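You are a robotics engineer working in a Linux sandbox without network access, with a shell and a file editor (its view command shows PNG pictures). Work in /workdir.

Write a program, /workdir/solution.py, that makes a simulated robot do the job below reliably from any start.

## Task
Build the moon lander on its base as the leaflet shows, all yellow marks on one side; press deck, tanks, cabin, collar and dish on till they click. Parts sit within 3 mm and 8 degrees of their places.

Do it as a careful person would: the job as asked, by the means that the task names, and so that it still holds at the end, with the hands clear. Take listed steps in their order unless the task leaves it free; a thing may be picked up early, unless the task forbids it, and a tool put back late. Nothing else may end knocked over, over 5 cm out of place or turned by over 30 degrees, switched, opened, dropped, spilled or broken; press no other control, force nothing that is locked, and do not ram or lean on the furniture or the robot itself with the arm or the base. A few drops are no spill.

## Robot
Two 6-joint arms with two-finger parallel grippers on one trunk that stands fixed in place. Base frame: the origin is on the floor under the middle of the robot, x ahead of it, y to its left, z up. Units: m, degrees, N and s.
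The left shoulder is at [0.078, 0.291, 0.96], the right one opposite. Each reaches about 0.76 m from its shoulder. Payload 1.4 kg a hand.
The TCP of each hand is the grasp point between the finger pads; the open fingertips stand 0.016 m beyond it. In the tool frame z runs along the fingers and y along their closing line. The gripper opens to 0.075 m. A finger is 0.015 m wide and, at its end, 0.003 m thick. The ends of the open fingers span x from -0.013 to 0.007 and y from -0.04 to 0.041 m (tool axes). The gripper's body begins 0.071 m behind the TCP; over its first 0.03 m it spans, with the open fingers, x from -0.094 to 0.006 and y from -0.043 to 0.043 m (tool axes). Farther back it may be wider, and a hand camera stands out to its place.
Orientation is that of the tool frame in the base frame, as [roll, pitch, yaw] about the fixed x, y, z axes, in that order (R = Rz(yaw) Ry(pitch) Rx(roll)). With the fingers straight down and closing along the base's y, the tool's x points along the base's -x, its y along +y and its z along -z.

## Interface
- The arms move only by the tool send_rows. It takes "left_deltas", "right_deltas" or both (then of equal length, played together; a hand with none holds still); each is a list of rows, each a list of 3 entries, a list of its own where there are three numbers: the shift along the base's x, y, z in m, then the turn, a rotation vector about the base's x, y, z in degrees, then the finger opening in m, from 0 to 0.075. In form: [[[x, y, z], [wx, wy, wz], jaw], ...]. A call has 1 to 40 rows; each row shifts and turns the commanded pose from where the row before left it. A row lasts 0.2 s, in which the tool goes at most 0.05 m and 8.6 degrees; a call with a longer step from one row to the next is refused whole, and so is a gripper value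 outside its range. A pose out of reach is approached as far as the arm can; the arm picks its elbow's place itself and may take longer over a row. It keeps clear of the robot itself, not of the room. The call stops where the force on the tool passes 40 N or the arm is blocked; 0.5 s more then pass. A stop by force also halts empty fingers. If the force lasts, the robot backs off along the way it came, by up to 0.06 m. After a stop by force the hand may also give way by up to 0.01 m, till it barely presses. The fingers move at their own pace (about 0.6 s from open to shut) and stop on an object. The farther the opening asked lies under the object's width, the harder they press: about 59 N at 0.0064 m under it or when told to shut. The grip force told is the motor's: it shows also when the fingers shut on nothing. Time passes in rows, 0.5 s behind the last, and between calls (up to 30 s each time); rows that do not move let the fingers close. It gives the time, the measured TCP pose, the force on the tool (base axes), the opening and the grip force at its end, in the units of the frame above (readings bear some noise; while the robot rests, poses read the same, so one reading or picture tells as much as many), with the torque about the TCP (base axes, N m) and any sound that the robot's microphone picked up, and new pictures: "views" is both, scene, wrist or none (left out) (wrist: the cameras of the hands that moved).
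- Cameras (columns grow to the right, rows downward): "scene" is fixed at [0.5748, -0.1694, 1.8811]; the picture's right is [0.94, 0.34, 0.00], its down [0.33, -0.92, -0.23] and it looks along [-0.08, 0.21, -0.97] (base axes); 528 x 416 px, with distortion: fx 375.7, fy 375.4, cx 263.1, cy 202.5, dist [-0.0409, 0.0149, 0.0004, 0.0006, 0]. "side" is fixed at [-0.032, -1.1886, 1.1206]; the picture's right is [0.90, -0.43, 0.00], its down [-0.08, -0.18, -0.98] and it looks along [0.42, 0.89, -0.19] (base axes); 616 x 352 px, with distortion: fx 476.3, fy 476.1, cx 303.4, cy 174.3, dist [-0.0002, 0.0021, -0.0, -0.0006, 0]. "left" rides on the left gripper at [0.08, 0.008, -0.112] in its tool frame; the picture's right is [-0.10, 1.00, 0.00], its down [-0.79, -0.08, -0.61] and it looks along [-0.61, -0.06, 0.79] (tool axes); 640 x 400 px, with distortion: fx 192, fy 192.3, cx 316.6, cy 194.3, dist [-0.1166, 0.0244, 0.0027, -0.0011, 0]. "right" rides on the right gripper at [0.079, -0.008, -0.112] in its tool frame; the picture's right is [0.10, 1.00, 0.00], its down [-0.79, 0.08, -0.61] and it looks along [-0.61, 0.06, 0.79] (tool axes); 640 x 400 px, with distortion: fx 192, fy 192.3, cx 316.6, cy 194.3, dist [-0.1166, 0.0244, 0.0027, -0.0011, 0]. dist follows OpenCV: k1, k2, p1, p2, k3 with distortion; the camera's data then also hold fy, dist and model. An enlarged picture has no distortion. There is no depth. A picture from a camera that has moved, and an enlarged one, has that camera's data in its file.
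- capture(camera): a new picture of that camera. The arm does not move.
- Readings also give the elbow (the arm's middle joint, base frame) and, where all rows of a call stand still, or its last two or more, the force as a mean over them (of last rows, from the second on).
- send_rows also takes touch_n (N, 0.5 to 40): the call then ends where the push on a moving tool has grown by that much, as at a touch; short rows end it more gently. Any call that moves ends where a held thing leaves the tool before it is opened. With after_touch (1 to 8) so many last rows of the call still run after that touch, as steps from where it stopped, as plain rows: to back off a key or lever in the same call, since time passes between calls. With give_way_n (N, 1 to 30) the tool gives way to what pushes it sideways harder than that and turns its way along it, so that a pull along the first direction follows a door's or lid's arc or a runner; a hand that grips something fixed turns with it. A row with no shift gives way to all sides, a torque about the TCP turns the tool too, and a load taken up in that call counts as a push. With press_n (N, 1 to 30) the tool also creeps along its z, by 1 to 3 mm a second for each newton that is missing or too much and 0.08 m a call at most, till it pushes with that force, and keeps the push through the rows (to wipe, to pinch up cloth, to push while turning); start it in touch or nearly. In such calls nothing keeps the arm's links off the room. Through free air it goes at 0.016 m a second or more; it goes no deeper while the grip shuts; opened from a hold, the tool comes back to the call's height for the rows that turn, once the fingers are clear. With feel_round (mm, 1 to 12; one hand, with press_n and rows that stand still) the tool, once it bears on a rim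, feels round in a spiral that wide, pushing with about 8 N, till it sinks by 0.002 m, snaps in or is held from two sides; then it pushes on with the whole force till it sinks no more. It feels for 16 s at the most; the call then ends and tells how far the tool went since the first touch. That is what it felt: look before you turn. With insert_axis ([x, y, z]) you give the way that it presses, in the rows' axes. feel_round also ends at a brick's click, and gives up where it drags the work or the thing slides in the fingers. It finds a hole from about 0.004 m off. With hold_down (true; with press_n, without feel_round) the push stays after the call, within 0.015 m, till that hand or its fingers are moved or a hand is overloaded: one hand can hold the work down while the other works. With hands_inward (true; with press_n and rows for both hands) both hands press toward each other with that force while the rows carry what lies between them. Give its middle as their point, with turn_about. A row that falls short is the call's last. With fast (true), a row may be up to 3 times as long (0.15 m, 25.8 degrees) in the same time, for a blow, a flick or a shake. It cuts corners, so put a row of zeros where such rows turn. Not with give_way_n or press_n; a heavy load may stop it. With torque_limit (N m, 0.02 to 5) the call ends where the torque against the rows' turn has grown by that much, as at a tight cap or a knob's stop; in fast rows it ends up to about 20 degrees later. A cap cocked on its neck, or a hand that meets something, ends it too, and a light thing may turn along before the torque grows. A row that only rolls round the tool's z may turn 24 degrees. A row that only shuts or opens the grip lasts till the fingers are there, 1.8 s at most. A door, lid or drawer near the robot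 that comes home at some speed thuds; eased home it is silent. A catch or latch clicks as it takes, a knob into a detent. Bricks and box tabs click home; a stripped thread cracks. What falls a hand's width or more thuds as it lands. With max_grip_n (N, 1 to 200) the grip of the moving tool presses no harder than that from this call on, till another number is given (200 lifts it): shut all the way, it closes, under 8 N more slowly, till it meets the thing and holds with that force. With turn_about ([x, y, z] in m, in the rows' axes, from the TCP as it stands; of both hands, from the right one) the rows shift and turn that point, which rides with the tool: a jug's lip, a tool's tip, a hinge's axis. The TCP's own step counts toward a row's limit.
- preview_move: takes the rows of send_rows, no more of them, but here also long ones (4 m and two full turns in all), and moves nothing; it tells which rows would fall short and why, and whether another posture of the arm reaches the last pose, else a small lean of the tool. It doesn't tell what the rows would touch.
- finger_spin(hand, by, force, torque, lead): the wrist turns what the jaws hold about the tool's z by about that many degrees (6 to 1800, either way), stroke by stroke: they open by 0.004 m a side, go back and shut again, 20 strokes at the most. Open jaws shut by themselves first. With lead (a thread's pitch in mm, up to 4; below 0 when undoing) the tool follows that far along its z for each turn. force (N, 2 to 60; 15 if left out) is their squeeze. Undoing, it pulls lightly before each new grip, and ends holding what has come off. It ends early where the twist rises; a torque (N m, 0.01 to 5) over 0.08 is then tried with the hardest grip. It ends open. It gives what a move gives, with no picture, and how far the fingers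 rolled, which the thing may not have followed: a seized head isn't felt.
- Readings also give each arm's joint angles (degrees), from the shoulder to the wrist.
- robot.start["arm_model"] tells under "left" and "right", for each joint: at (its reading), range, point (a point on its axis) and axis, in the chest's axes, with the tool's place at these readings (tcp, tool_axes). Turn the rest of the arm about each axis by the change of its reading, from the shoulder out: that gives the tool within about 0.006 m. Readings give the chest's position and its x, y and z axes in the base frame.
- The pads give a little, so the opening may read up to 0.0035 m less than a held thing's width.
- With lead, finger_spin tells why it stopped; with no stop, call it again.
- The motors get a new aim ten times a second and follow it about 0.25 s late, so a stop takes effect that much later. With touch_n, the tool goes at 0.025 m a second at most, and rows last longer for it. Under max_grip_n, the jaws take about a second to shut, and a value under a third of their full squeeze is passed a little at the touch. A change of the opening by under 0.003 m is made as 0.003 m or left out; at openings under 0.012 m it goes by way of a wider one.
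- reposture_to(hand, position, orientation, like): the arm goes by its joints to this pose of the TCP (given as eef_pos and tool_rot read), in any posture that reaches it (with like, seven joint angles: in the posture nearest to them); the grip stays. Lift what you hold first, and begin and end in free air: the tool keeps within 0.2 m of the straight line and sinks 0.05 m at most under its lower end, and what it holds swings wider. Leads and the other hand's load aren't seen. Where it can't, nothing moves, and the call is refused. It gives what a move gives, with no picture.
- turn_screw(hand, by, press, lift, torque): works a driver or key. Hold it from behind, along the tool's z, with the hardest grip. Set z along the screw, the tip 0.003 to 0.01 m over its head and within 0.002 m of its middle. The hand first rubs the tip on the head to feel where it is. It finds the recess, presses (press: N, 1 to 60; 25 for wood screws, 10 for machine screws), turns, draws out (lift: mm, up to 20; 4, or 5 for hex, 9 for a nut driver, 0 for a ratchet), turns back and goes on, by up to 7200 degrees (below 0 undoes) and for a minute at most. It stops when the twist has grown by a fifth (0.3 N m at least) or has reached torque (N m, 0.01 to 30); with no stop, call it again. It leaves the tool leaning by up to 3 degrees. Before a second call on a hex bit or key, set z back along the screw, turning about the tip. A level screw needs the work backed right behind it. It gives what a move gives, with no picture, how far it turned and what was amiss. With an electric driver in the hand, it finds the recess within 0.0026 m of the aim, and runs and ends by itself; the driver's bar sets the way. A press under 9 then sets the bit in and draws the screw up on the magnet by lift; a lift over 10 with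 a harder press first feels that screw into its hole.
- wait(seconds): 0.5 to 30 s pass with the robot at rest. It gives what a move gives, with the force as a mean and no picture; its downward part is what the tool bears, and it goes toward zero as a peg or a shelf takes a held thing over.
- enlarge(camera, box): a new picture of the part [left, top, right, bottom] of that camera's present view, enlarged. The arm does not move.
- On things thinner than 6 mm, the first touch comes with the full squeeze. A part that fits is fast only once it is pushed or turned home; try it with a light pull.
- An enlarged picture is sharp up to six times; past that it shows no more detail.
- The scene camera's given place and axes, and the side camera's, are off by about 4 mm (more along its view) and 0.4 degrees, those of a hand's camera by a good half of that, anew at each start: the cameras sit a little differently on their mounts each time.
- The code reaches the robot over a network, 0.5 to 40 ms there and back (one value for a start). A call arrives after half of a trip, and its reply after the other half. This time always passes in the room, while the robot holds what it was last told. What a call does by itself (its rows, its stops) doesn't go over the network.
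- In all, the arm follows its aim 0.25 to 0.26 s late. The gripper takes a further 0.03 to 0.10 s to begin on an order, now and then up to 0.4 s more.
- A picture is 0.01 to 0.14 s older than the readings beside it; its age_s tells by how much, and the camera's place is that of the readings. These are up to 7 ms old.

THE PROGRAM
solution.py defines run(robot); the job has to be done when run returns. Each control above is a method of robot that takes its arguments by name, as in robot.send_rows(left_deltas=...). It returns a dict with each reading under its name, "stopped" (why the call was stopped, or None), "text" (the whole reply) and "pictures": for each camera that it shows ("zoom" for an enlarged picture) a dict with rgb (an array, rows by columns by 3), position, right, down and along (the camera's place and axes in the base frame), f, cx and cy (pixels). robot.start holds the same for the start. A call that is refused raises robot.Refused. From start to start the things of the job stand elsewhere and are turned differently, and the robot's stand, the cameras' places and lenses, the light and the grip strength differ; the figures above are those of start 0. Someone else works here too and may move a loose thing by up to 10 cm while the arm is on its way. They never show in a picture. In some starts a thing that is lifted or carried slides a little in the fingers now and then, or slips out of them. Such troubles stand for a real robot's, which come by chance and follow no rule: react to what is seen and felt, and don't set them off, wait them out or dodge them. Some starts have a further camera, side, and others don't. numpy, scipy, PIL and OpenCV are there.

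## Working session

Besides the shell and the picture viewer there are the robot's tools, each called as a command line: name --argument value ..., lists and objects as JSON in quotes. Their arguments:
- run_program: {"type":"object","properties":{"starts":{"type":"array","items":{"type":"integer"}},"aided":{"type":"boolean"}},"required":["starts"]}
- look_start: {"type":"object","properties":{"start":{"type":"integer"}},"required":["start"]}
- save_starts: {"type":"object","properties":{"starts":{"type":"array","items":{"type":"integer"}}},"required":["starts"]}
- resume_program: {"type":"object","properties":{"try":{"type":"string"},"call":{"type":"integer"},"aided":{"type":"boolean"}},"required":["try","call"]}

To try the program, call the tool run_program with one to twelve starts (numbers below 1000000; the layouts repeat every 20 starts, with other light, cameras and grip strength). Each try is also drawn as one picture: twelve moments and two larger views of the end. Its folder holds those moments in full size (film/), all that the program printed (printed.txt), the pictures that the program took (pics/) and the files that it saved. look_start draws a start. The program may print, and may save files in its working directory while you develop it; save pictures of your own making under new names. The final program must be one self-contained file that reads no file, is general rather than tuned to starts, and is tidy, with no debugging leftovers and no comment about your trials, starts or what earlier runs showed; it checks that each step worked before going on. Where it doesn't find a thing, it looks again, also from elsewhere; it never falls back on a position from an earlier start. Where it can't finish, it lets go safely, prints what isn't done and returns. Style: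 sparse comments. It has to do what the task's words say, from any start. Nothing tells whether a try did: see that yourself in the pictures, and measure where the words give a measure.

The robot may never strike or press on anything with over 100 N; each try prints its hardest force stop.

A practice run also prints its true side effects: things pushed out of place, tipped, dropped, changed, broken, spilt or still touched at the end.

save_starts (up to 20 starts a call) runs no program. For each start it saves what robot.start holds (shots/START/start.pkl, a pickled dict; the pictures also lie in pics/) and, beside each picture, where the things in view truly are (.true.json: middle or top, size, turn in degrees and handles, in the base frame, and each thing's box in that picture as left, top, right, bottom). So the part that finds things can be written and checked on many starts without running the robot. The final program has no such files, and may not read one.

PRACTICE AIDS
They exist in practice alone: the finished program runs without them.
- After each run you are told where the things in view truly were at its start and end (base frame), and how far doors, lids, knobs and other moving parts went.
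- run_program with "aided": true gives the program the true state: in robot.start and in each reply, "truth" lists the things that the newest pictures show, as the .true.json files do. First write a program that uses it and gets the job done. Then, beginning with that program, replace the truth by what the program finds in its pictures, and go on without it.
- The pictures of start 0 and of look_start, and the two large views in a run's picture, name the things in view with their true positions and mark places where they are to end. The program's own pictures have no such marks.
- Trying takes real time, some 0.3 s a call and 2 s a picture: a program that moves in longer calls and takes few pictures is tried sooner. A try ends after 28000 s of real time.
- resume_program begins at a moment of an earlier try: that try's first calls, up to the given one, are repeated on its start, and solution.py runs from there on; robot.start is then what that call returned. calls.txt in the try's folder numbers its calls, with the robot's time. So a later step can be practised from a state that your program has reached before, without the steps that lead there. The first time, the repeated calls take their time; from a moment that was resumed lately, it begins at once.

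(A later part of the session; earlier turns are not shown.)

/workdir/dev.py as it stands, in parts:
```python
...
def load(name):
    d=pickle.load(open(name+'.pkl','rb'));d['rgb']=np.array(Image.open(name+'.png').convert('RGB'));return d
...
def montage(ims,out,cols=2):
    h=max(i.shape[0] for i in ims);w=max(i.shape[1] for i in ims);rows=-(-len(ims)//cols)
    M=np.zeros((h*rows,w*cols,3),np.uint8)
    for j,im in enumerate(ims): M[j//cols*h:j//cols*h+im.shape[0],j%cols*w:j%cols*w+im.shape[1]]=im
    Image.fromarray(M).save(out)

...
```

run_program --starts '[21,22,23,24,26,28,31,34,35,36,37,39]'

```text
start 21: the program ran to its end; ended at 8 s after 20 calls; force stops 0; side effects: none; picture: runs/013_start21/film.png
truly, at the start (base frame, m): engine bell middle [0.347, 0.05, 0.766], turned 9.0 degrees; landing leg middle [0.555, -0.252, 0.758], turned -144.0 degrees; landing leg middle [0.582, -0.46, 0.754], turned 174.0 degrees; landing leg middle [0.415, -0.346, 0.758], turned 31.0 degrees; landing leg middle [0.353, -0.305, 0.758], turned -69.0 degrees; solar wing middle [0.441, -0.212, 0.756], turned -138.0 degrees; solar wing middle [0.337, -0.225, 0.756], turned -112.0 degrees; moon rover middle [0.348, -0.405, 0.758], turned -57.0 degrees; descent deck middle [0.535, 0.145, 0.774], turned -90.0 degrees; orange lander tank middle [0.491, 0.388, 0.754], turned 39.0 degrees; orange lander tank middle [0.32, 0.207, 0.763], turned -66.0 degrees; white lander tank middle [0.556, 0.266, 0.763], turned -86.0 degrees; white lander tank middle [0.41, 0.213, 0.763], turned -176.0 degrees; crew cabin middle [0.58, 0.376, 0.77], turned -105.0 degrees; docking collar middle [0.48, -0.458, 0.756], turned 68.0 degrees; dish antenna middle [0.52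, -0.301, 0.761], turned 4.0 degrees
truly, at the end (base frame, m): engine bell middle [0.347, 0.05, 0.766], turned 9.0 degrees; landing leg middle [0.555, -0.252, 0.758], turned -144.0 degrees; landing leg middle [0.582, -0.46, 0.754], turned 174.0 degrees; landing leg middle [0.415, -0.346, 0.758], turned 31.0 degrees; landing leg middle [0.353, -0.305, 0.758], turned -69.0 degrees; solar wing middle [0.441, -0.212, 0.756], turned -138.0 degrees; solar wing middle [0.337, -0.225, 0.756], turned -112.0 degrees; moon rover middle [0.348, -0.405, 0.758], turned -57.0 degrees; descent deck middle [0.535, 0.145, 0.774], turned -90.0 degrees; orange lander tank middle [0.491, 0.388, 0.754], turned 39.0 degrees; orange lander tank middle [0.32, 0.207, 0.763], turned -66.0 degrees; white lander tank middle [0.556, 0.266, 0.763], turned -86.0 degrees; white lander tank middle [0.41, 0.213, 0.763], turned -176.0 degrees; crew cabin middle [0.58, 0.376, 0.77], turned -105.0 degrees; docking collar middle [0.48, -0.458, 0.756], turned 68.0 degrees; dish antenna middle [0.52, -0.301, 0.761], turned 4.0 degrees

start 22: the program ran to its end; ended at 8 s after 19 calls; force stops 0; side effects: none; picture: runs/013_start22/film.png
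truly, at the start (base frame, m): engine bell middle [0.422, 0.117, 0.766], turned 92.0 degrees; landing leg middle [0.665, -0.148, 0.783], turned -180.0 degrees; landing leg middle [0.654, -0.206, 0.758], turned -151.0 degrees; landing leg middle [0.602, -0.311, 0.758], turned -84.0 degrees; landing leg middle [0.456, -0.241, 0.758], turned 72.0 degrees; solar wing middle [0.534, -0.095, 0.756], turned -17.0 degrees; solar wing middle [0.429, -0.038, 0.756], turned 87.0 degrees; moon rover middle [0.467, -0.309, 0.758], turned 17.0 degrees; descent deck middle [0.635, 0.245, 0.774], turned -90.0 degrees; orange lander tank middle [0.608, 0.422, 0.763], turned 8.0 degrees; orange lander tank middle [0.515, 0.263, 0.763], turned 1.0 degrees; white lander tank middle [0.414, 0.44, 0.763], turned 107.0 degrees; white lander tank middle [0.411, 0.269, 0.763], turned 100.0 degrees; crew cabin middle [0.469, 0.357, 0.772], turned -155.0 degrees; docking collar middle [0.54, -0.216, 0.759], turned -129.0 degrees; dish antenna middle [0.548, -0.343, 0.761], turned 120.0 degrees
truly, at the end (base frame, m): engine bell middle [0.422, 0.117, 0.766], turned 92.0 degrees; landing leg middle [0.665, -0.148, 0.783], turned -180.0 degrees; landing leg middle [0.654, -0.206, 0.758], turned -151.0 degrees; landing leg middle [0.602, -0.311, 0.758], turned -84.0 degrees; landing leg middle [0.456, -0.241, 0.758], turned 72.0 degrees; solar wing middle [0.534, -0.095, 0.756], turned -17.0 degrees; solar wing middle [0.429, -0.038, 0.756], turned 87.0 degrees; moon rover middle [0.467, -0.309, 0.758], turned 17.0 degrees; descent deck middle [0.635, 0.245, 0.774], turned -90.0 degrees; orange lander tank middle [0.608, 0.422, 0.763], turned 8.0 degrees; orange lander tank middle [0.515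, 0.263, 0.763], turned 1.0 degrees; white lander tank middle [0.414, 0.44, 0.763], turned 107.0 degrees; white lander tank middle [0.411, 0.269, 0.763], turned 100.0 degrees; crew cabin middle [0.469, 0.357, 0.772], turned -155.0 degrees; docking collar middle [0.54, -0.216, 0.759], turned -129.0 degrees; dish antenna middle [0.548, -0.343, 0.761], turned 120.0 degrees

start 23: the program ran to its end; ended at 8 s after 21 calls; force stops 0; side effects: none; picture: runs/013_start23/film.png
truly, at the start (base frame, m): engine bell middle [0.426, 0.064, 0.766], turned -177.0 degrees; landing leg middle [0.457, -0.243, 0.758], turned 101.0 degrees; landing leg middle [0.642, -0.258, 0.758], turned 177.0 degrees; landing leg middle [0.573, -0.39, 0.754], turned -173.0 degrees; landing leg middle [0.609, -0.346, 0.758], turned 87.0 degrees; solar wing middle [0.531, -0.174, 0.756], turned -99.0 degrees; solar wing middle [0.435, -0.113, 0.756], turned 179.0 degrees; moon rover middle [0.637, -0.311, 0.758], turned -12.0 degrees; descent deck middle [0.65, 0.184, 0.774], turned -2.0 degrees; orange lander tank middle [0.559, 0.293, 0.763], turned 29.0 degrees; orange lander tank middle [0.519, 0.193, 0.763], turned -178.0 degrees; white lander tank middle [0.525, 0.343, 0.763], turned 32.0 degrees; white lander tank middle [0.427, 0.207, 0.763], turned -179.0 degrees; crew cabin middle [0.621, 0.422, 0.768], turned -162.0 degrees; docking collar middle [0.514, -0.3, 0.759], turned -1.0 degrees; dish antenna middle [0.458, -0.374, 0.761], turned 14.0 degrees
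truly, at the end (base frame, m): engine bell middle [0.426, 0.064, 0.766], turned -177.0 degrees; landing leg middle [0.457, -0.243, 0.758], turned 101.0 degrees; landing leg middle [0.642, -0.258, 0.758], turned 177.0 degrees; landing leg middle [0.573, -0.39, 0.754], turned -173.0 degrees; landing leg middle [0.609, -0.346, 0.758], turned 87.0 degrees; solar wing middle [0.531, -0.174, 0.756], turned -99.0 degrees; solar wing middle [0.435, -0.113, 0.756], turned 179.0 degrees; moon rover middle [0.637, -0.311, 0.758], turned -12.0 degrees; descent deck middle [0.65, 0.184, 0.774], turned -2.0 degrees; orange lander tank middle [0.559, 0.293, 0.763], turned 29.0 degrees; orange lander tank middle [0.519, 0.193, 0.763], turned -178.0 degrees; white lander tank middle [0.525, 0.343, 0.763], turned 32.0 degrees; white lander tank middle [0.427, 0.207, 0.763], turned -179.0 degrees; crew cabin middle [0.621, 0.422, 0.768], turned -162.0 degrees; docking collar middle [0.514, -0.3, 0.759], turned -1.0 degrees; dish antenna middle [0.458, -0.374, 0.761], turned 14.0 degrees

start 24: the program ran to its end; ended at 7 s after 16 calls; force stops 0; side effects: none; picture: runs/013_start24/film.png
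truly, at the start (base frame, m): engine bell middle [0.505, 0.28, 0.766], turned 10.0 degrees; landing leg middle [0.513, -0.113, 0.758], turned -107.0 degrees; landing leg middle [0.665, -0.146, 0.783], turned -180.0 degrees; landing leg middle [0.457, -0.082, 0.758], turned -127.0 degrees; landing leg middle [0.577, -0.308, 0.754], turned 19.0 degrees; solar wing middle [0.422, -0.004, 0.756], turned -105.0 degrees; solar wing middle [0.427, 0.126, 0.756], turned 145.0 degrees; moon rover middle [0.471, -0.24, 0.758], turned 53.0 degrees; descent deck middle [0.653, 0.312, 0.774], turned 12.0 degrees; orange lander tank middle [0.383, 0.473, 0.753], turned 88.0 degrees; orange lander tank middle [0.387, 0.296, 0.753], turned 90.0 degrees; white lander tank middle [0.477, 0.596, 0.754], turned 80.0 degrees; white lander tank middle [0.512, 0.347, 0.763], turned 175.0 degrees; crew cabin middle [0.67, 0.506, 0.772], turned 53.0 degrees; docking collar middle [0.565, -0.217, 0.759], turned 7.0 degrees; dish antenna middle [0.494, -0.324, 0.755], turned -157.0 degrees
truly, at the end (base frame, m): engine bell middle [0.505, 0.28, 0.766], turned 10.0 degrees; landing leg middle [0.513, -0.113, 0.758], turned -107.0 degrees; landing leg middle [0.665, -0.146, 0.783], turned -180.0 degrees; landing leg middle [0.457, -0.082, 0.758], turned -127.0 degrees; landing leg middle [0.577, -0.308, 0.754], turned 19.0 degrees; solar wing middle [0.422, -0.004, 0.756], turned -105.0 degrees; solar wing middle [0.427, 0.126, 0.756], turned 145.0 degrees; moon rover middle [0.471, -0.24, 0.758], turned 53.0 degrees; descent deck middle [0.653, 0.312, 0.774], turned 12.0 degrees; orange lander tank middle [0.383, 0.473, 0.753], turned 88.0 degrees; orange lander tank middle [0.387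, 0.296, 0.753], turned 90.0 degrees; white lander tank middle [0.477, 0.596, 0.754], turned 80.0 degrees; white lander tank middle [0.512, 0.347, 0.763], turned 175.0 degrees; crew cabin middle [0.67, 0.506, 0.772], turned 53.0 degrees; docking collar middle [0.565, -0.217, 0.759], turned 7.0 degrees; dish antenna middle [0.494, -0.324, 0.755], turned -157.0 degrees

start 26: the program ran to its end; ended at 9 s after 22 calls; force stops 0; side effects: none; picture: runs/013_start26/film.png
truly, at the start (base frame, m): engine bell middle [0.45, 0.062, 0.766], turned 53.0 degrees; landing leg middle [0.527, -0.484, 0.758], turned -87.0 degrees; landing leg middle [0.615, -0.346, 0.783], turned -180.0 degrees; landing leg middle [0.406, -0.361, 0.758], turned 102.0 degrees; landing leg middle [0.601, -0.458, 0.758], turned 16.0 degrees; solar wing middle [0.503, -0.283, 0.756], turned 63.0 degrees; solar wing middle [0.391, -0.249, 0.756], turned 176.0 degrees; moon rover middle [0.466, -0.492, 0.758], turned -134.0 degrees; descent deck middle [0.585, 0.095, 0.774], turned -90.0 degrees; orange lander tank middle [0.417, 0.335, 0.754], turned 11.0 degrees; orange lander tank middle [0.344, 0.066, 0.752], turned -98.0 degrees; white lander tank middle [0.363, 0.247, 0.763], turned -28.0 degrees; white lander tank middle [0.332, 0.002, 0.752], turned 93.0 degrees; crew cabin middle [0.591, 0.234, 0.772], turned -33.0 degrees; docking collar middle [0.489, -0.412, 0.759], turned 174.0 degrees; dish antenna middle [0.408, -0.472, 0.761], turned 166.0 degrees
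truly, at the end (base frame, m): engine bell middle [0.45, 0.062, 0.766], turned 53.0 degrees; landing leg middle [0.527, -0.484, 0.758], turned -87.0 degrees; landing leg middle [0.615, -0.346, 0.783], turned -180.0 degrees; landing leg middle [0.406, -0.361, 0.758], turned 102.0 degrees; landing leg middle [0.601, -0.458, 0.758], turned 16.0 degrees; solar wing middle [0.503, -0.283, 0.756], turned 63.0 degrees; solar wing middle [0.391, -0.249, 0.756], turned 176.0 degrees; moon rover middle [0.466, -0.492, 0.758], turned -134.0 degrees; descent deck middle [0.585, 0.095, 0.774], turned -90.0 degrees; orange lander tank middle [0.417, 0.335, 0.754], turned 11.0 degrees; orange lander tank middle [0.344, 0.066, 0.752], turned -98.0 degrees; white lander tank middle [0.363, 0.247, 0.763], turned -28.0 degrees; white lander tank middle [0.332, 0.002, 0.752], turned 93.0 degrees; crew cabin middle [0.591, 0.234, 0.772], turned -33.0 degrees; docking collar middle [0.489, -0.412, 0.759], turned 174.0 degrees; dish antenna middle [0.408, -0.472, 0.761], turned 166.0 degrees

start 28: the program ran to its end; ended at 10 s after 21 calls; force stops 0; side effects: none; picture: runs/013_start28/film.png
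truly, at the start (base frame, m): engine bell middle [0.281, 0.077, 0.766], turned 78.0 degrees; landing leg middle [0.513, -0.228, 0.783], turned -120.0 degrees; landing leg middle [0.386, -0.255, 0.758], turned -79.0 degrees; landing leg middle [0.515, -0.294, 0.783], turned -180.0 degrees; landing leg middle [0.514, -0.384, 0.754], turned -122.0 degrees; solar wing middle [0.417, -0.17, 0.756], turned -80.0 degrees; solar wing middle [0.292, -0.024, 0.756], turned 122.0 degrees; moon rover middle [0.31, -0.278, 0.758], turned -42.0 degrees; descent deck middle [0.485, 0.195, 0.774], turned -90.0 degrees; orange lander tank middle [0.4, 0.376, 0.763], turned -49.0 degrees; orange lander tank middle [0.319, 0.263, 0.763], turned 124.0 degrees; white lander tank middle [0.346, 0.45, 0.754], turned 3.0 degrees; white lander tank middle [0.29, 0.217, 0.763], turned 167.0 degrees; crew cabin middle [0.589, 0.447, 0.763], turned -5.0 degrees; docking collar middle [0.324, -0.356, 0.759], turned 15.0 degrees; dish antenna middle [0.39, -0.396, 0.761], turned -141.0 degrees
truly, at the end (base frame, m): engine bell middle [0.281, 0.077, 0.766], turned 78.0 degrees; landing leg middle [0.513, -0.228, 0.783], turned -120.0 degrees; landing leg middle [0.386, -0.255, 0.758], turned -79.0 degrees; landing leg middle [0.515, -0.294, 0.783], turned -180.0 degrees; landing leg middle [0.514, -0.384, 0.754], turned -122.0 degrees; solar wing middle [0.417, -0.17, 0.756], turned -80.0 degrees; solar wing middle [0.292, -0.024, 0.756], turned 122.0 degrees; moon rover middle [0.31, -0.278, 0.758], turned -42.0 degrees; descent deck middle [0.485, 0.195, 0.774], turned -90.0 degrees; orange lander tank middle [0.4, 0.376, 0.763], turned -49.0 degrees; orange lander tank middle [0.319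, 0.263, 0.763], turned 124.0 degrees; white lander tank middle [0.346, 0.45, 0.754], turned 3.0 degrees; white lander tank middle [0.29, 0.217, 0.763], turned 167.0 degrees; crew cabin middle [0.589, 0.447, 0.763], turned -5.0 degrees; docking collar middle [0.324, -0.356, 0.759], turned 15.0 degrees; dish antenna middle [0.39, -0.396, 0.761], turned -141.0 degrees

start 31: the program ran to its end; ended at 9 s after 21 calls; force stops 0; side effects: none; picture: runs/013_start31/film.png
truly, at the start (base frame, m): engine bell middle [0.348, 0.227, 0.766], turned -40.0 degrees; landing leg middle [0.363, -0.241, 0.758], turned -163.0 degrees; landing leg middle [0.442, -0.192, 0.758], turned 116.0 degrees; landing leg middle [0.565, -0.194, 0.783], turned 180.0 degrees; landing leg middle [0.564, -0.236, 0.761], turned -45.0 degrees; solar wing middle [0.48, -0.086, 0.756], turned -90.0 degrees; solar wing middle [0.4, -0.086, 0.756], turned -90.0 degrees; moon rover middle [0.361, -0.167, 0.758], turned 50.0 degrees; descent deck middle [0.535, 0.295, 0.774], turned -90.0 degrees; orange lander tank middle [0.439, 0.439, 0.763], turned 51.0 degrees; orange lander tank middle [0.425, 0.335, 0.763], turned -90.0 degrees; white lander tank middle [0.367, 0.383, 0.763], turned -13.0 degrees; white lander tank middle [0.377, 0.311, 0.763], turned -62.0 degrees; crew cabin middle [0.647, 0.46, 0.769], turned 103.0 degrees; docking collar middle [0.489, -0.309, 0.756], turned -34.0 degrees; dish antenna middle [0.433, -0.262, 0.761], turned 175.0 degrees
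truly, at the end (base frame, m): engine bell middle [0.348, 0.227, 0.766], turned -40.0 degrees; landing leg middle [0.363, -0.241, 0.758], turned -163.0 degrees; landing leg middle [0.442, -0.192, 0.758], turned 116.0 degrees; landing leg middle [0.565, -0.194, 0.783], turned 180.0 degrees; landing leg middle [0.564, -0.236, 0.761], turned -45.0 degrees; solar wing middle [0.48, -0.086, 0.756], turned -90.0 degrees; solar wing middle [0.4, -0.086, 0.756], turned -90.0 degrees; moon rover middle [0.361, -0.167, 0.758], turned 50.0 degrees; descent deck middle [0.535, 0.295, 0.774], turned -90.0 degrees; orange lander tank middle [0.439, 0.439, 0.763], turned 51.0 degrees; orange lander tank middle [0.425, 0.335, 0.763], turned -90.0 degrees; white lander tank middle [0.367, 0.383, 0.763], turned -13.0 degrees; white lander tank middle [0.377, 0.311, 0.763], turned -62.0 degrees; crew cabin middle [0.647, 0.46, 0.769], turned 103.0 degrees; docking collar middle [0.489, -0.309, 0.756], turned -34.0 degrees; dish antenna middle [0.433, -0.262, 0.761], turned 175.0 degrees

start 34: the program ran to its end; ended at 8 s after 20 calls; force stops 0; side effects: none; picture: runs/013_start34/film.png
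truly, at the start (base frame, m): engine bell middle [0.349, 0.268, 0.766], turned 29.0 degrees; landing leg middle [0.545, -0.182, 0.76], turned 161.0 degrees; landing leg middle [0.532, -0.211, 0.758], turned -24.0 degrees; landing leg middle [0.593, -0.301, 0.754], turned -163.0 degrees; landing leg middle [0.378, -0.296, 0.754], turned 57.0 degrees; solar wing middle [0.48, -0.086, 0.756], turned -90.0 degrees; solar wing middle [0.336, -0.1, 0.756], turned 112.0 degrees; moon rover middle [0.411, -0.097, 0.758], turned -34.0 degrees; descent deck middle [0.535, 0.295, 0.774], turned -90.0 degrees; orange lander tank middle [0.402, 0.445, 0.763], turned -59.0 degrees; orange lander tank middle [0.434, 0.291, 0.763], turned 94.0 degrees; white lander tank middle [0.473, 0.46, 0.763], turned -110.0 degrees; white lander tank middle [0.349, 0.347, 0.763], turned -171.0 degrees; crew cabin middle [0.564, 0.478, 0.772], turned -55.0 degrees; docking collar middle [0.457, -0.189, 0.759], turned -162.0 degrees; dish antenna middle [0.471, -0.278, 0.761], turned -32.0 degrees
truly, at the end (base frame, m): engine bell middle [0.349, 0.268, 0.766], turned 29.0 degrees; landing leg middle [0.545, -0.182, 0.76], turned 161.0 degrees; landing leg middle [0.532, -0.211, 0.758], turned -24.0 degrees; landing leg middle [0.593, -0.301, 0.754], turned -163.0 degrees; landing leg middle [0.378, -0.296, 0.754], turned 57.0 degrees; solar wing middle [0.48, -0.086, 0.756], turned -90.0 degrees; solar wing middle [0.336, -0.1, 0.756], turned 112.0 degrees; moon rover middle [0.411, -0.097, 0.758], turned -34.0 degrees; descent deck middle [0.535, 0.295, 0.774], turned -90.0 degrees; orange lander tank middle [0.402, 0.445, 0.763], turned -59.0 degrees; orange lander tank middle [0.434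, 0.291, 0.763], turned 94.0 degrees; white lander tank middle [0.473, 0.46, 0.763], turned -110.0 degrees; white lander tank middle [0.349, 0.347, 0.763], turned -171.0 degrees; crew cabin middle [0.564, 0.478, 0.772], turned -55.0 degrees; docking collar middle [0.457, -0.189, 0.759], turned -162.0 degrees; dish antenna middle [0.471, -0.278, 0.761], turned -32.0 degrees

start 35: the program ran to its end; ended at 9 s after 24 calls; force stops 0; side effects: none; picture: runs/013_start35/film.png
truly, at the start (base frame, m): engine bell middle [0.279, 0.029, 0.766], turned -157.0 degrees; landing leg middle [0.386, -0.328, 0.758], turned 11.0 degrees; landing leg middle [0.508, -0.239, 0.758], turned 2.0 degrees; landing leg middle [0.393, -0.401, 0.758], turned -134.0 degrees; landing leg middle [0.521, -0.452, 0.756], turned 116.0 degrees; solar wing middle [0.39, -0.205, 0.756], turned 7.0 degrees; solar wing middle [0.271, -0.131, 0.756], turned 118.0 degrees; moon rover middle [0.438, -0.459, 0.755], turned -27.0 degrees; descent deck middle [0.485, 0.145, 0.774], turned -90.0 degrees; orange lander tank middle [0.354, 0.365, 0.753], turned 0.0 degrees; orange lander tank middle [0.337, 0.142, 0.763], turned -4.0 degrees; white lander tank middle [0.348, 0.29, 0.763], turned -135.0 degrees; white lander tank middle [0.272, 0.155, 0.763], turned 129.0 degrees; crew cabin middle [0.464, 0.297, 0.772], turned 27.0 degrees; docking collar middle [0.444, -0.396, 0.759], turned 161.0 degrees; dish antenna middle [0.329, -0.331, 0.761], turned -152.0 degrees
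truly, at the end (base frame, m): engine bell middle [0.279, 0.029, 0.766], turned -157.0 degrees; landing leg middle [0.386, -0.328, 0.758], turned 11.0 degrees; landing leg middle [0.508, -0.239, 0.758], turned 2.0 degrees; landing leg middle [0.393, -0.401, 0.758], turned -134.0 degrees; landing leg middle [0.521, -0.452, 0.756], turned 116.0 degrees; solar wing middle [0.39, -0.205, 0.756], turned 7.0 degrees; solar wing middle [0.271, -0.131, 0.756], turned 118.0 degrees; moon rover middle [0.438, -0.459, 0.755], turned -27.0 degrees; descent deck middle [0.485, 0.145, 0.774], turned -90.0 degrees; orange lander tank middle [0.354, 0.365, 0.753], turned 0.0 degrees; orange lander tank middle [0.337, 0.142, 0.763], turned -4.0 degrees; white lander tank middle [0.348, 0.29, 0.763], turned -135.0 degrees; white lander tank middle [0.272, 0.155, 0.763], turned 129.0 degrees; crew cabin middle [0.464, 0.297, 0.772], turned 27.0 degrees; docking collar middle [0.444, -0.396, 0.759], turned 161.0 degrees; dish antenna middle [0.329, -0.331, 0.761], turned -152.0 degrees

start 36: the program ran to its end; ended at 8 s after 20 calls; force stops 0; side effects: none; picture: runs/013_start36/film.png
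truly, at the start (base frame, m): engine bell middle [0.445, 0.073, 0.766], turned -158.0 degrees; landing leg middle [0.67, -0.265, 0.783], turned -164.0 degrees; landing leg middle [0.468, -0.287, 0.758], turned 153.0 degrees; landing leg middle [0.676, -0.417, 0.75], turned 134.0 degrees; landing leg middle [0.611, -0.344, 0.758], turned 178.0 degrees; solar wing middle [0.595, -0.176, 0.756], turned -97.0 degrees; solar wing middle [0.475, -0.149, 0.756], turned 23.0 degrees; moon rover middle [0.519, -0.383, 0.758], turned -57.0 degrees; descent deck middle [0.673, 0.217, 0.774], turned -7.0 degrees; orange lander tank middle [0.494, 0.391, 0.763], turned 25.0 degrees; orange lander tank middle [0.473, 0.246, 0.763], turned -84.0 degrees; white lander tank middle [0.481, 0.48, 0.754], turned 48.0 degrees; white lander tank middle [0.527, 0.182, 0.763], turned 72.0 degrees; crew cabin middle [0.737, 0.367, 0.772], turned 52.0 degrees; docking collar middle [0.57, -0.269, 0.759], turned 167.0 degrees; dish antenna middle [0.463, -0.422, 0.755], turned -4.0 degrees
truly, at the end (base frame, m): engine bell middle [0.445, 0.073, 0.766], turned -158.0 degrees; landing leg middle [0.67, -0.265, 0.783], turned -164.0 degrees; landing leg middle [0.468, -0.287, 0.758], turned 153.0 degrees; landing leg middle [0.676, -0.417, 0.75], turned 134.0 degrees; landing leg middle [0.611, -0.344, 0.758], turned 178.0 degrees; solar wing middle [0.595, -0.176, 0.756], turned -97.0 degrees; solar wing middle [0.475, -0.149, 0.756], turned 23.0 degrees; moon rover middle [0.519, -0.383, 0.758], turned -57.0 degrees; descent deck middle [0.673, 0.217, 0.774], turned -7.0 degrees; orange lander tank middle [0.494, 0.391, 0.763], turned 25.0 degrees; orange lander tank middle [0.473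, 0.246, 0.763], turned -84.0 degrees; white lander tank middle [0.481, 0.48, 0.754], turned 48.0 degrees; white lander tank middle [0.527, 0.182, 0.763], turned 72.0 degrees; crew cabin middle [0.737, 0.367, 0.772], turned 52.0 degrees; docking collar middle [0.57, -0.269, 0.759], turned 167.0 degrees; dish antenna middle [0.463, -0.422, 0.755], turned -4.0 degrees

start 37: the program ran to its end; ended at 10 s after 31 calls; force stops 0; side effects: none; picture: runs/013_start37/film.png
truly, at the start (base frame, m): engine bell middle [0.315, 0.145, 0.766], turned -90.0 degrees; landing leg middle [0.481, -0.333, 0.758], turned 163.0 degrees; landing leg middle [0.46, -0.255, 0.758], turned 17.0 degrees; landing leg middle [0.342, -0.208, 0.758], turned 132.0 degrees; landing leg middle [0.323, -0.293, 0.758], turned 61.0 degrees; solar wing middle [0.269, 0.018, 0.756], turned 75.0 degrees; solar wing middle [0.279, -0.104, 0.756], turned -129.0 degrees; moon rover middle [0.436, -0.197, 0.758], turned 119.0 degrees; descent deck middle [0.485, 0.195, 0.774], turned -90.0 degrees; orange lander tank middle [0.475, 0.474, 0.754], turned 114.0 degrees; orange lander tank middle [0.314, 0.255, 0.763], turned 26.0 degrees; white lander tank middle [0.371, 0.328, 0.763], turned 4.0 degrees; white lander tank middle [0.322, 0.209, 0.763], turned 3.0 degrees; crew cabin middle [0.507, 0.39, 0.772], turned 24.0 degrees; docking collar middle [0.364, -0.41, 0.756], turned 150.0 degrees; dish antenna middle [0.494, -0.427, 0.755], turned -159.0 degrees
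truly, at the end (base frame, m): engine bell middle [0.315, 0.145, 0.766], turned -90.0 degrees; landing leg middle [0.481, -0.333, 0.758], turned 163.0 degrees; landing leg middle [0.46, -0.255, 0.758], turned 17.0 degrees; landing leg middle [0.342, -0.208, 0.758], turned 132.0 degrees; landing leg middle [0.323, -0.293, 0.758], turned 61.0 degrees; solar wing middle [0.269, 0.018, 0.756], turned 75.0 degrees; solar wing middle [0.279, -0.104, 0.756], turned -129.0 degrees; moon rover middle [0.436, -0.197, 0.758], turned 119.0 degrees; descent deck middle [0.485, 0.195, 0.774], turned -90.0 degrees; orange lander tank middle [0.475, 0.474, 0.754], turned 114.0 degrees; orange lander tank middle [0.314, 0.255, 0.763], turned 26.0 degrees; white lander tank middle [0.371, 0.328, 0.763], turned 4.0 degrees; white lander tank middle [0.322, 0.209, 0.763], turned 3.0 degrees; crew cabin middle [0.507, 0.39, 0.772], turned 24.0 degrees; docking collar middle [0.364, -0.41, 0.756], turned 150.0 degrees; dish antenna middle [0.494, -0.427, 0.755], turned -159.0 degrees

start 39: the program ran to its end; ended at 10 s after 31 calls; force stops 0; side effects: none; picture: runs/013_start39/film.png
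truly, at the start (base frame, m): engine bell middle [0.365, 0.045, 0.766], turned -90.0 degrees; landing leg middle [0.565, -0.298, 0.783], turned -180.0 degrees; landing leg middle [0.565, -0.346, 0.783], turned -180.0 degrees; landing leg middle [0.565, -0.394, 0.783], turned -180.0 degrees; landing leg middle [0.557, -0.5, 0.754], turned -5.0 degrees; solar wing middle [0.333, -0.282, 0.756], turned -103.0 degrees; solar wing middle [0.47, -0.279, 0.756], turned -73.0 degrees; moon rover middle [0.427, -0.397, 0.758], turned -163.0 degrees; descent deck middle [0.535, 0.095, 0.774], turned -90.0 degrees; orange lander tank middle [0.626, 0.223, 0.763], turned 105.0 degrees; orange lander tank middle [0.289, 0.094, 0.752], turned 89.0 degrees; white lander tank middle [0.317, 0.25, 0.763], turned -169.0 degrees; white lander tank middle [0.406, 0.13, 0.763], turned 13.0 degrees; crew cabin middle [0.39, 0.358, 0.763], turned -140.0 degrees; docking collar middle [0.379, -0.424, 0.759], turned 89.0 degrees; dish antenna middle [0.463, -0.474, 0.761], turned 44.0 degrees
truly, at the end (base frame, m): engine bell middle [0.365, 0.045, 0.766], turned -90.0 degrees; landing leg middle [0.565, -0.298, 0.783], turned -180.0 degrees; landing leg middle [0.565, -0.346, 0.783], turned -180.0 degrees; landing leg middle [0.565, -0.394, 0.783], turned -180.0 degrees; landing leg middle [0.557, -0.5, 0.754], turned -5.0 degrees; solar wing middle [0.333, -0.282, 0.756], turned -103.0 degrees; solar wing middle [0.47, -0.279, 0.756], turned -73.0 degrees; moon rover middle [0.427, -0.397, 0.758], turned -163.0 degrees; descent deck middle [0.535, 0.095, 0.774], turned -90.0 degrees; orange lander tank middle [0.626, 0.223, 0.763], turned 105.0 degrees; orange lander tank middle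 [0.289, 0.094, 0.752], turned 89.0 degrees; white lander tank middle [0.317, 0.25, 0.763], turned -169.0 degrees; white lander tank middle [0.406, 0.13, 0.763], turned 13.0 degrees; crew cabin middle [0.39, 0.358, 0.763], turned -140.0 degrees; docking collar middle [0.379, -0.424, 0.759], turned 89.0 degrees; dish antenna middle [0.463, -0.474, 0.761], turned 44.0 degrees
```

```bash
cd /workdir
cat > sv.py <<'E'
from dev import *
def survey(s):
    f=glob.glob(f'/workdir/runs/*_start{s}/survey.pkl')[-1]
    return pickle.load(open(f,'rb'))
SETS=[20,21,22,23,24,26,28,31,34,35,36,37,39,8,10]
if __name__=='__main__':
    ims=[survey(int(s))['whole'].rgb for s in sys.argv[1:]]
    print(ims[0].shape)
    montage(ims,'v/a.png',1)
E
python sv.py 28 34; cat tr.py
```

```text
(900, 1933, 3)
import json,glob
def truth(s):
    out=[]
    for cam in ['scene','left','right','side']:
        try: t=json.load(open(f'/workdir/shots/{s}/pics/000_{cam}.true.json'))['things']
        except FileNotFoundError: continue
        for x in t:
            if not any(y['name']==x['name'] and y['centre']==x['centre'] for y in out): out.append(x)
    return out
if __name__=='__main__':
  import collections
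  D=collections.defaultdict(list)
  for s in range(20):
    t=truth(s)
    print(s,len(t),end='; ')
    for x in t: D[x['name']].append((s,x))
  print()
  for n,l in D.items():
    print(n,l[0][1]['size'], set(k for s,x in l for k in x))
    print('   '+'; '.join(f"{s}:{x['centre'][0]:.2f},{x['centre'][1]:.2f},{x['centre'][2]:.3f} y{x['yaw']:.0f} t{x['tilt']}" for s,x in l))
```

View /workdir/v/a.png

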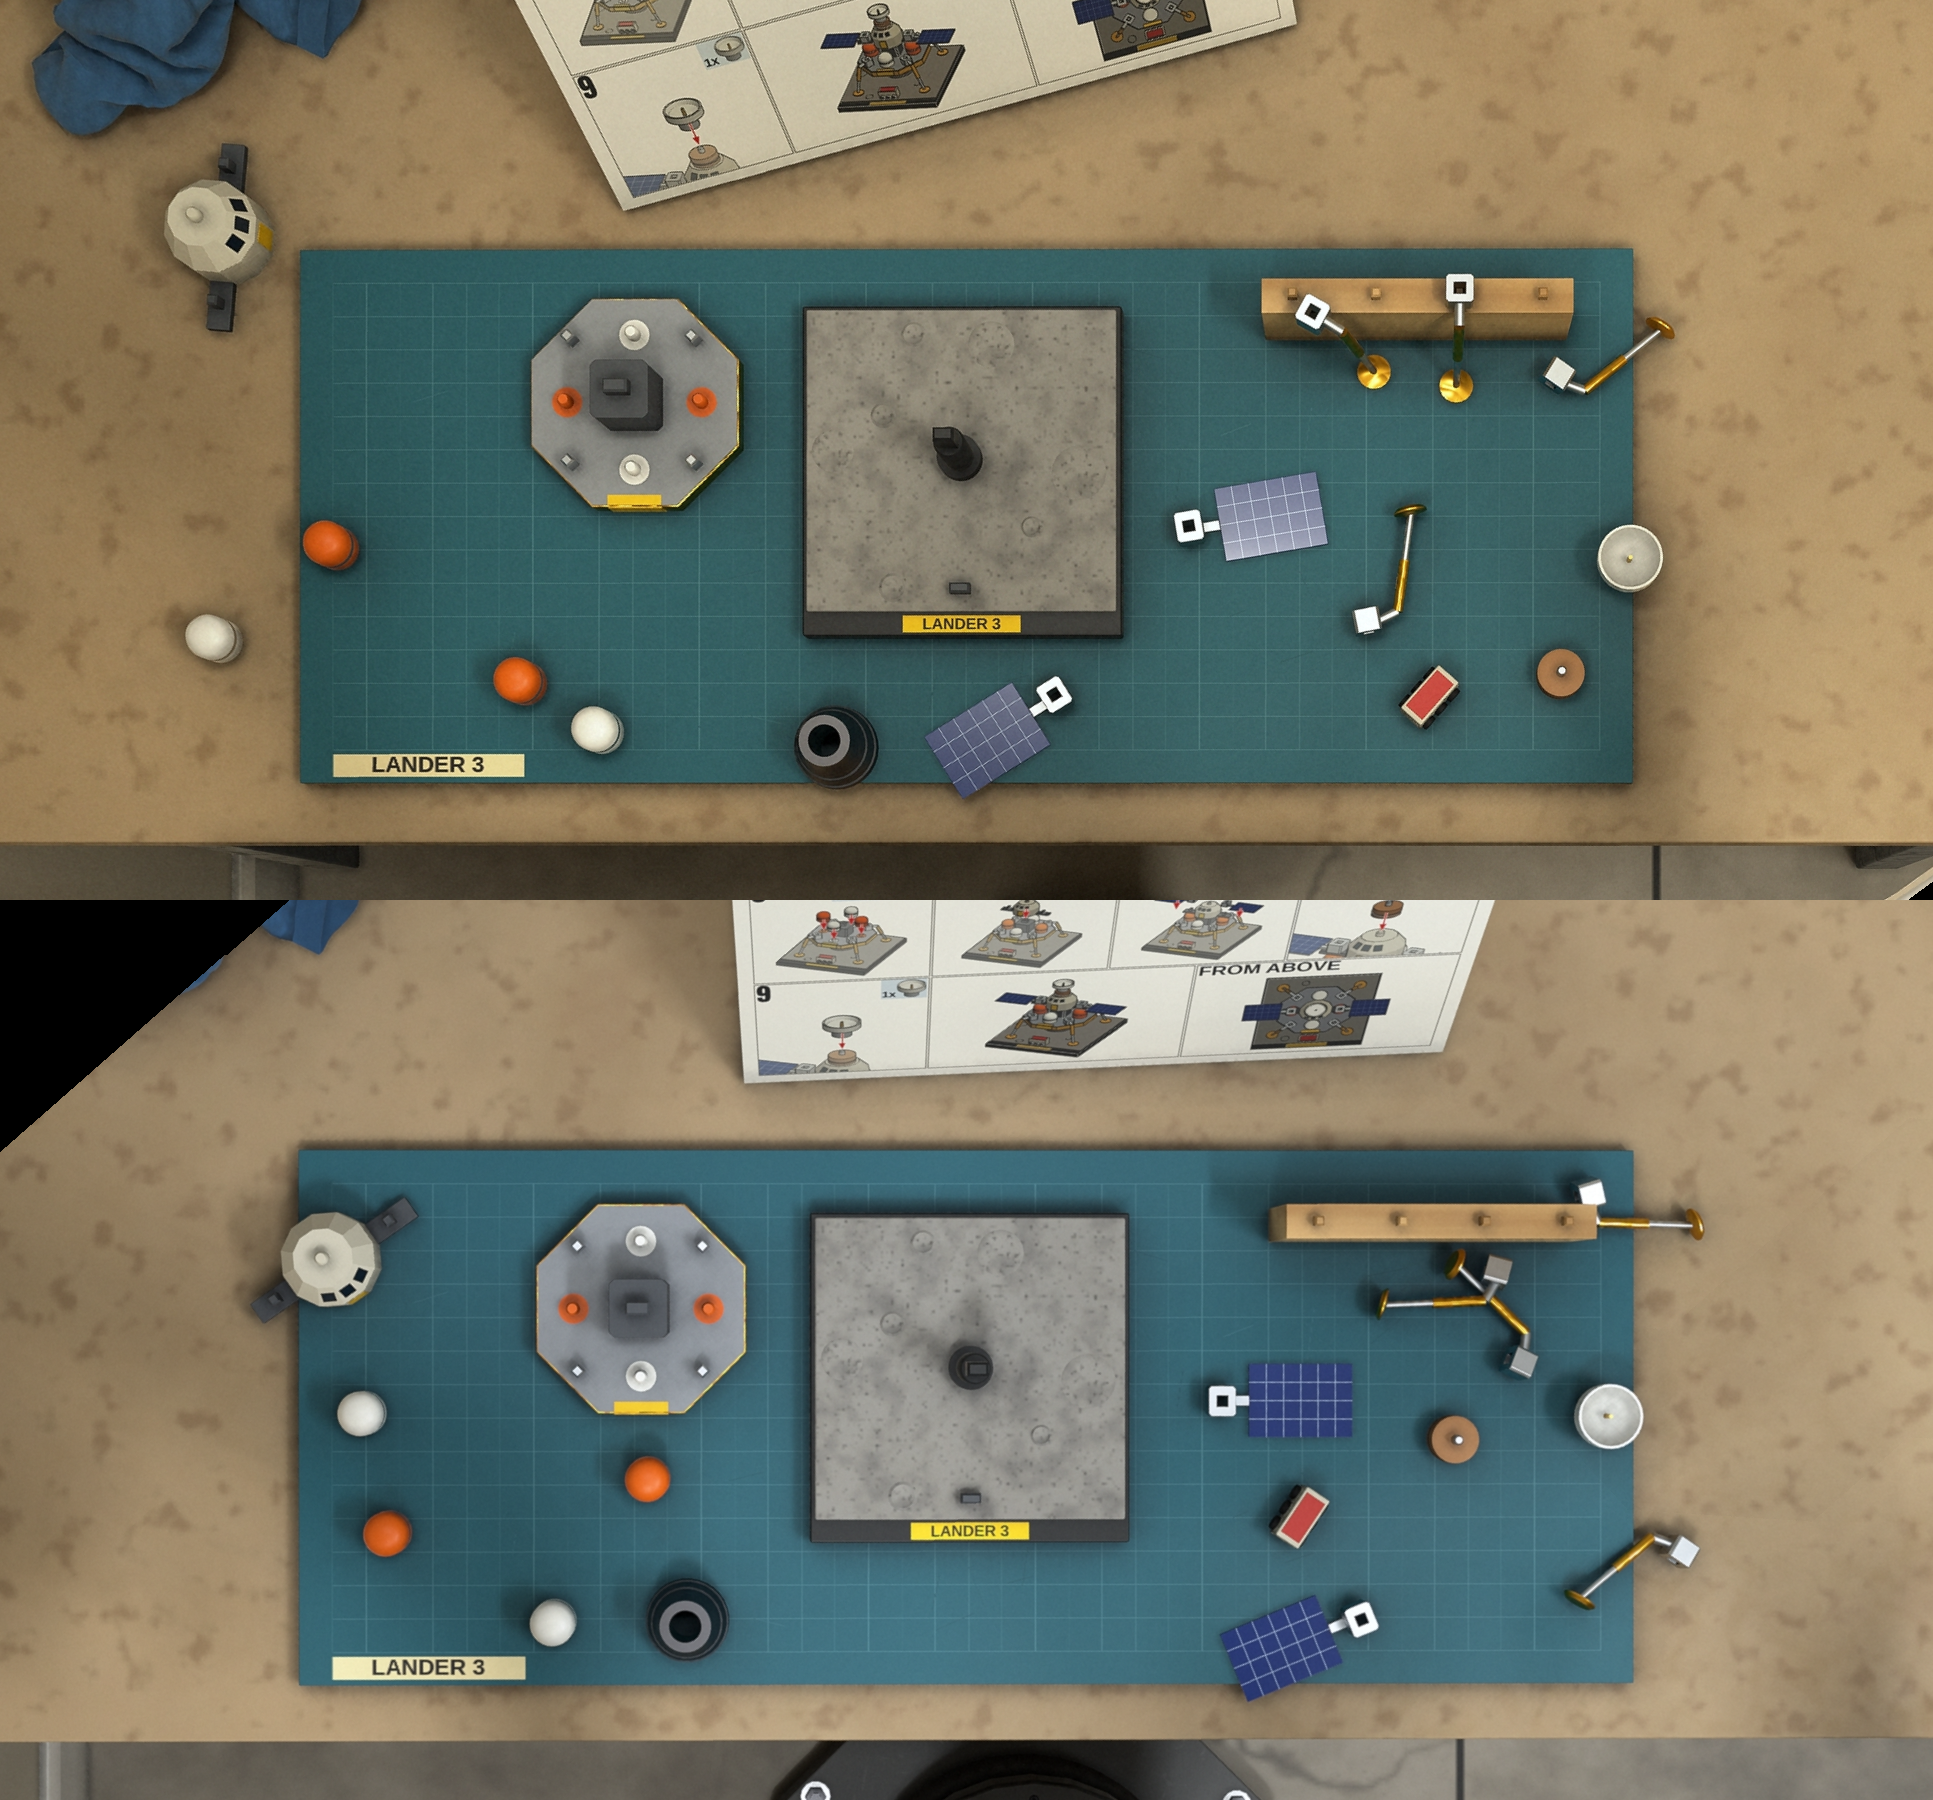

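```bash
cd /workdir; cat > sv2.py <<'E'
from sv import *
ims=[cv2.resize(survey(int(s))['whole'].rgb[60:880],None,fx=.5,fy=.5,interpolation=cv2.INTER_AREA) for s in sys.argv[1:]]
montage(ims,'v/a.png',2)
E
python sv2.py 21 22 23 24 26 31 35 36 37 39
```

```text
(no output)
```

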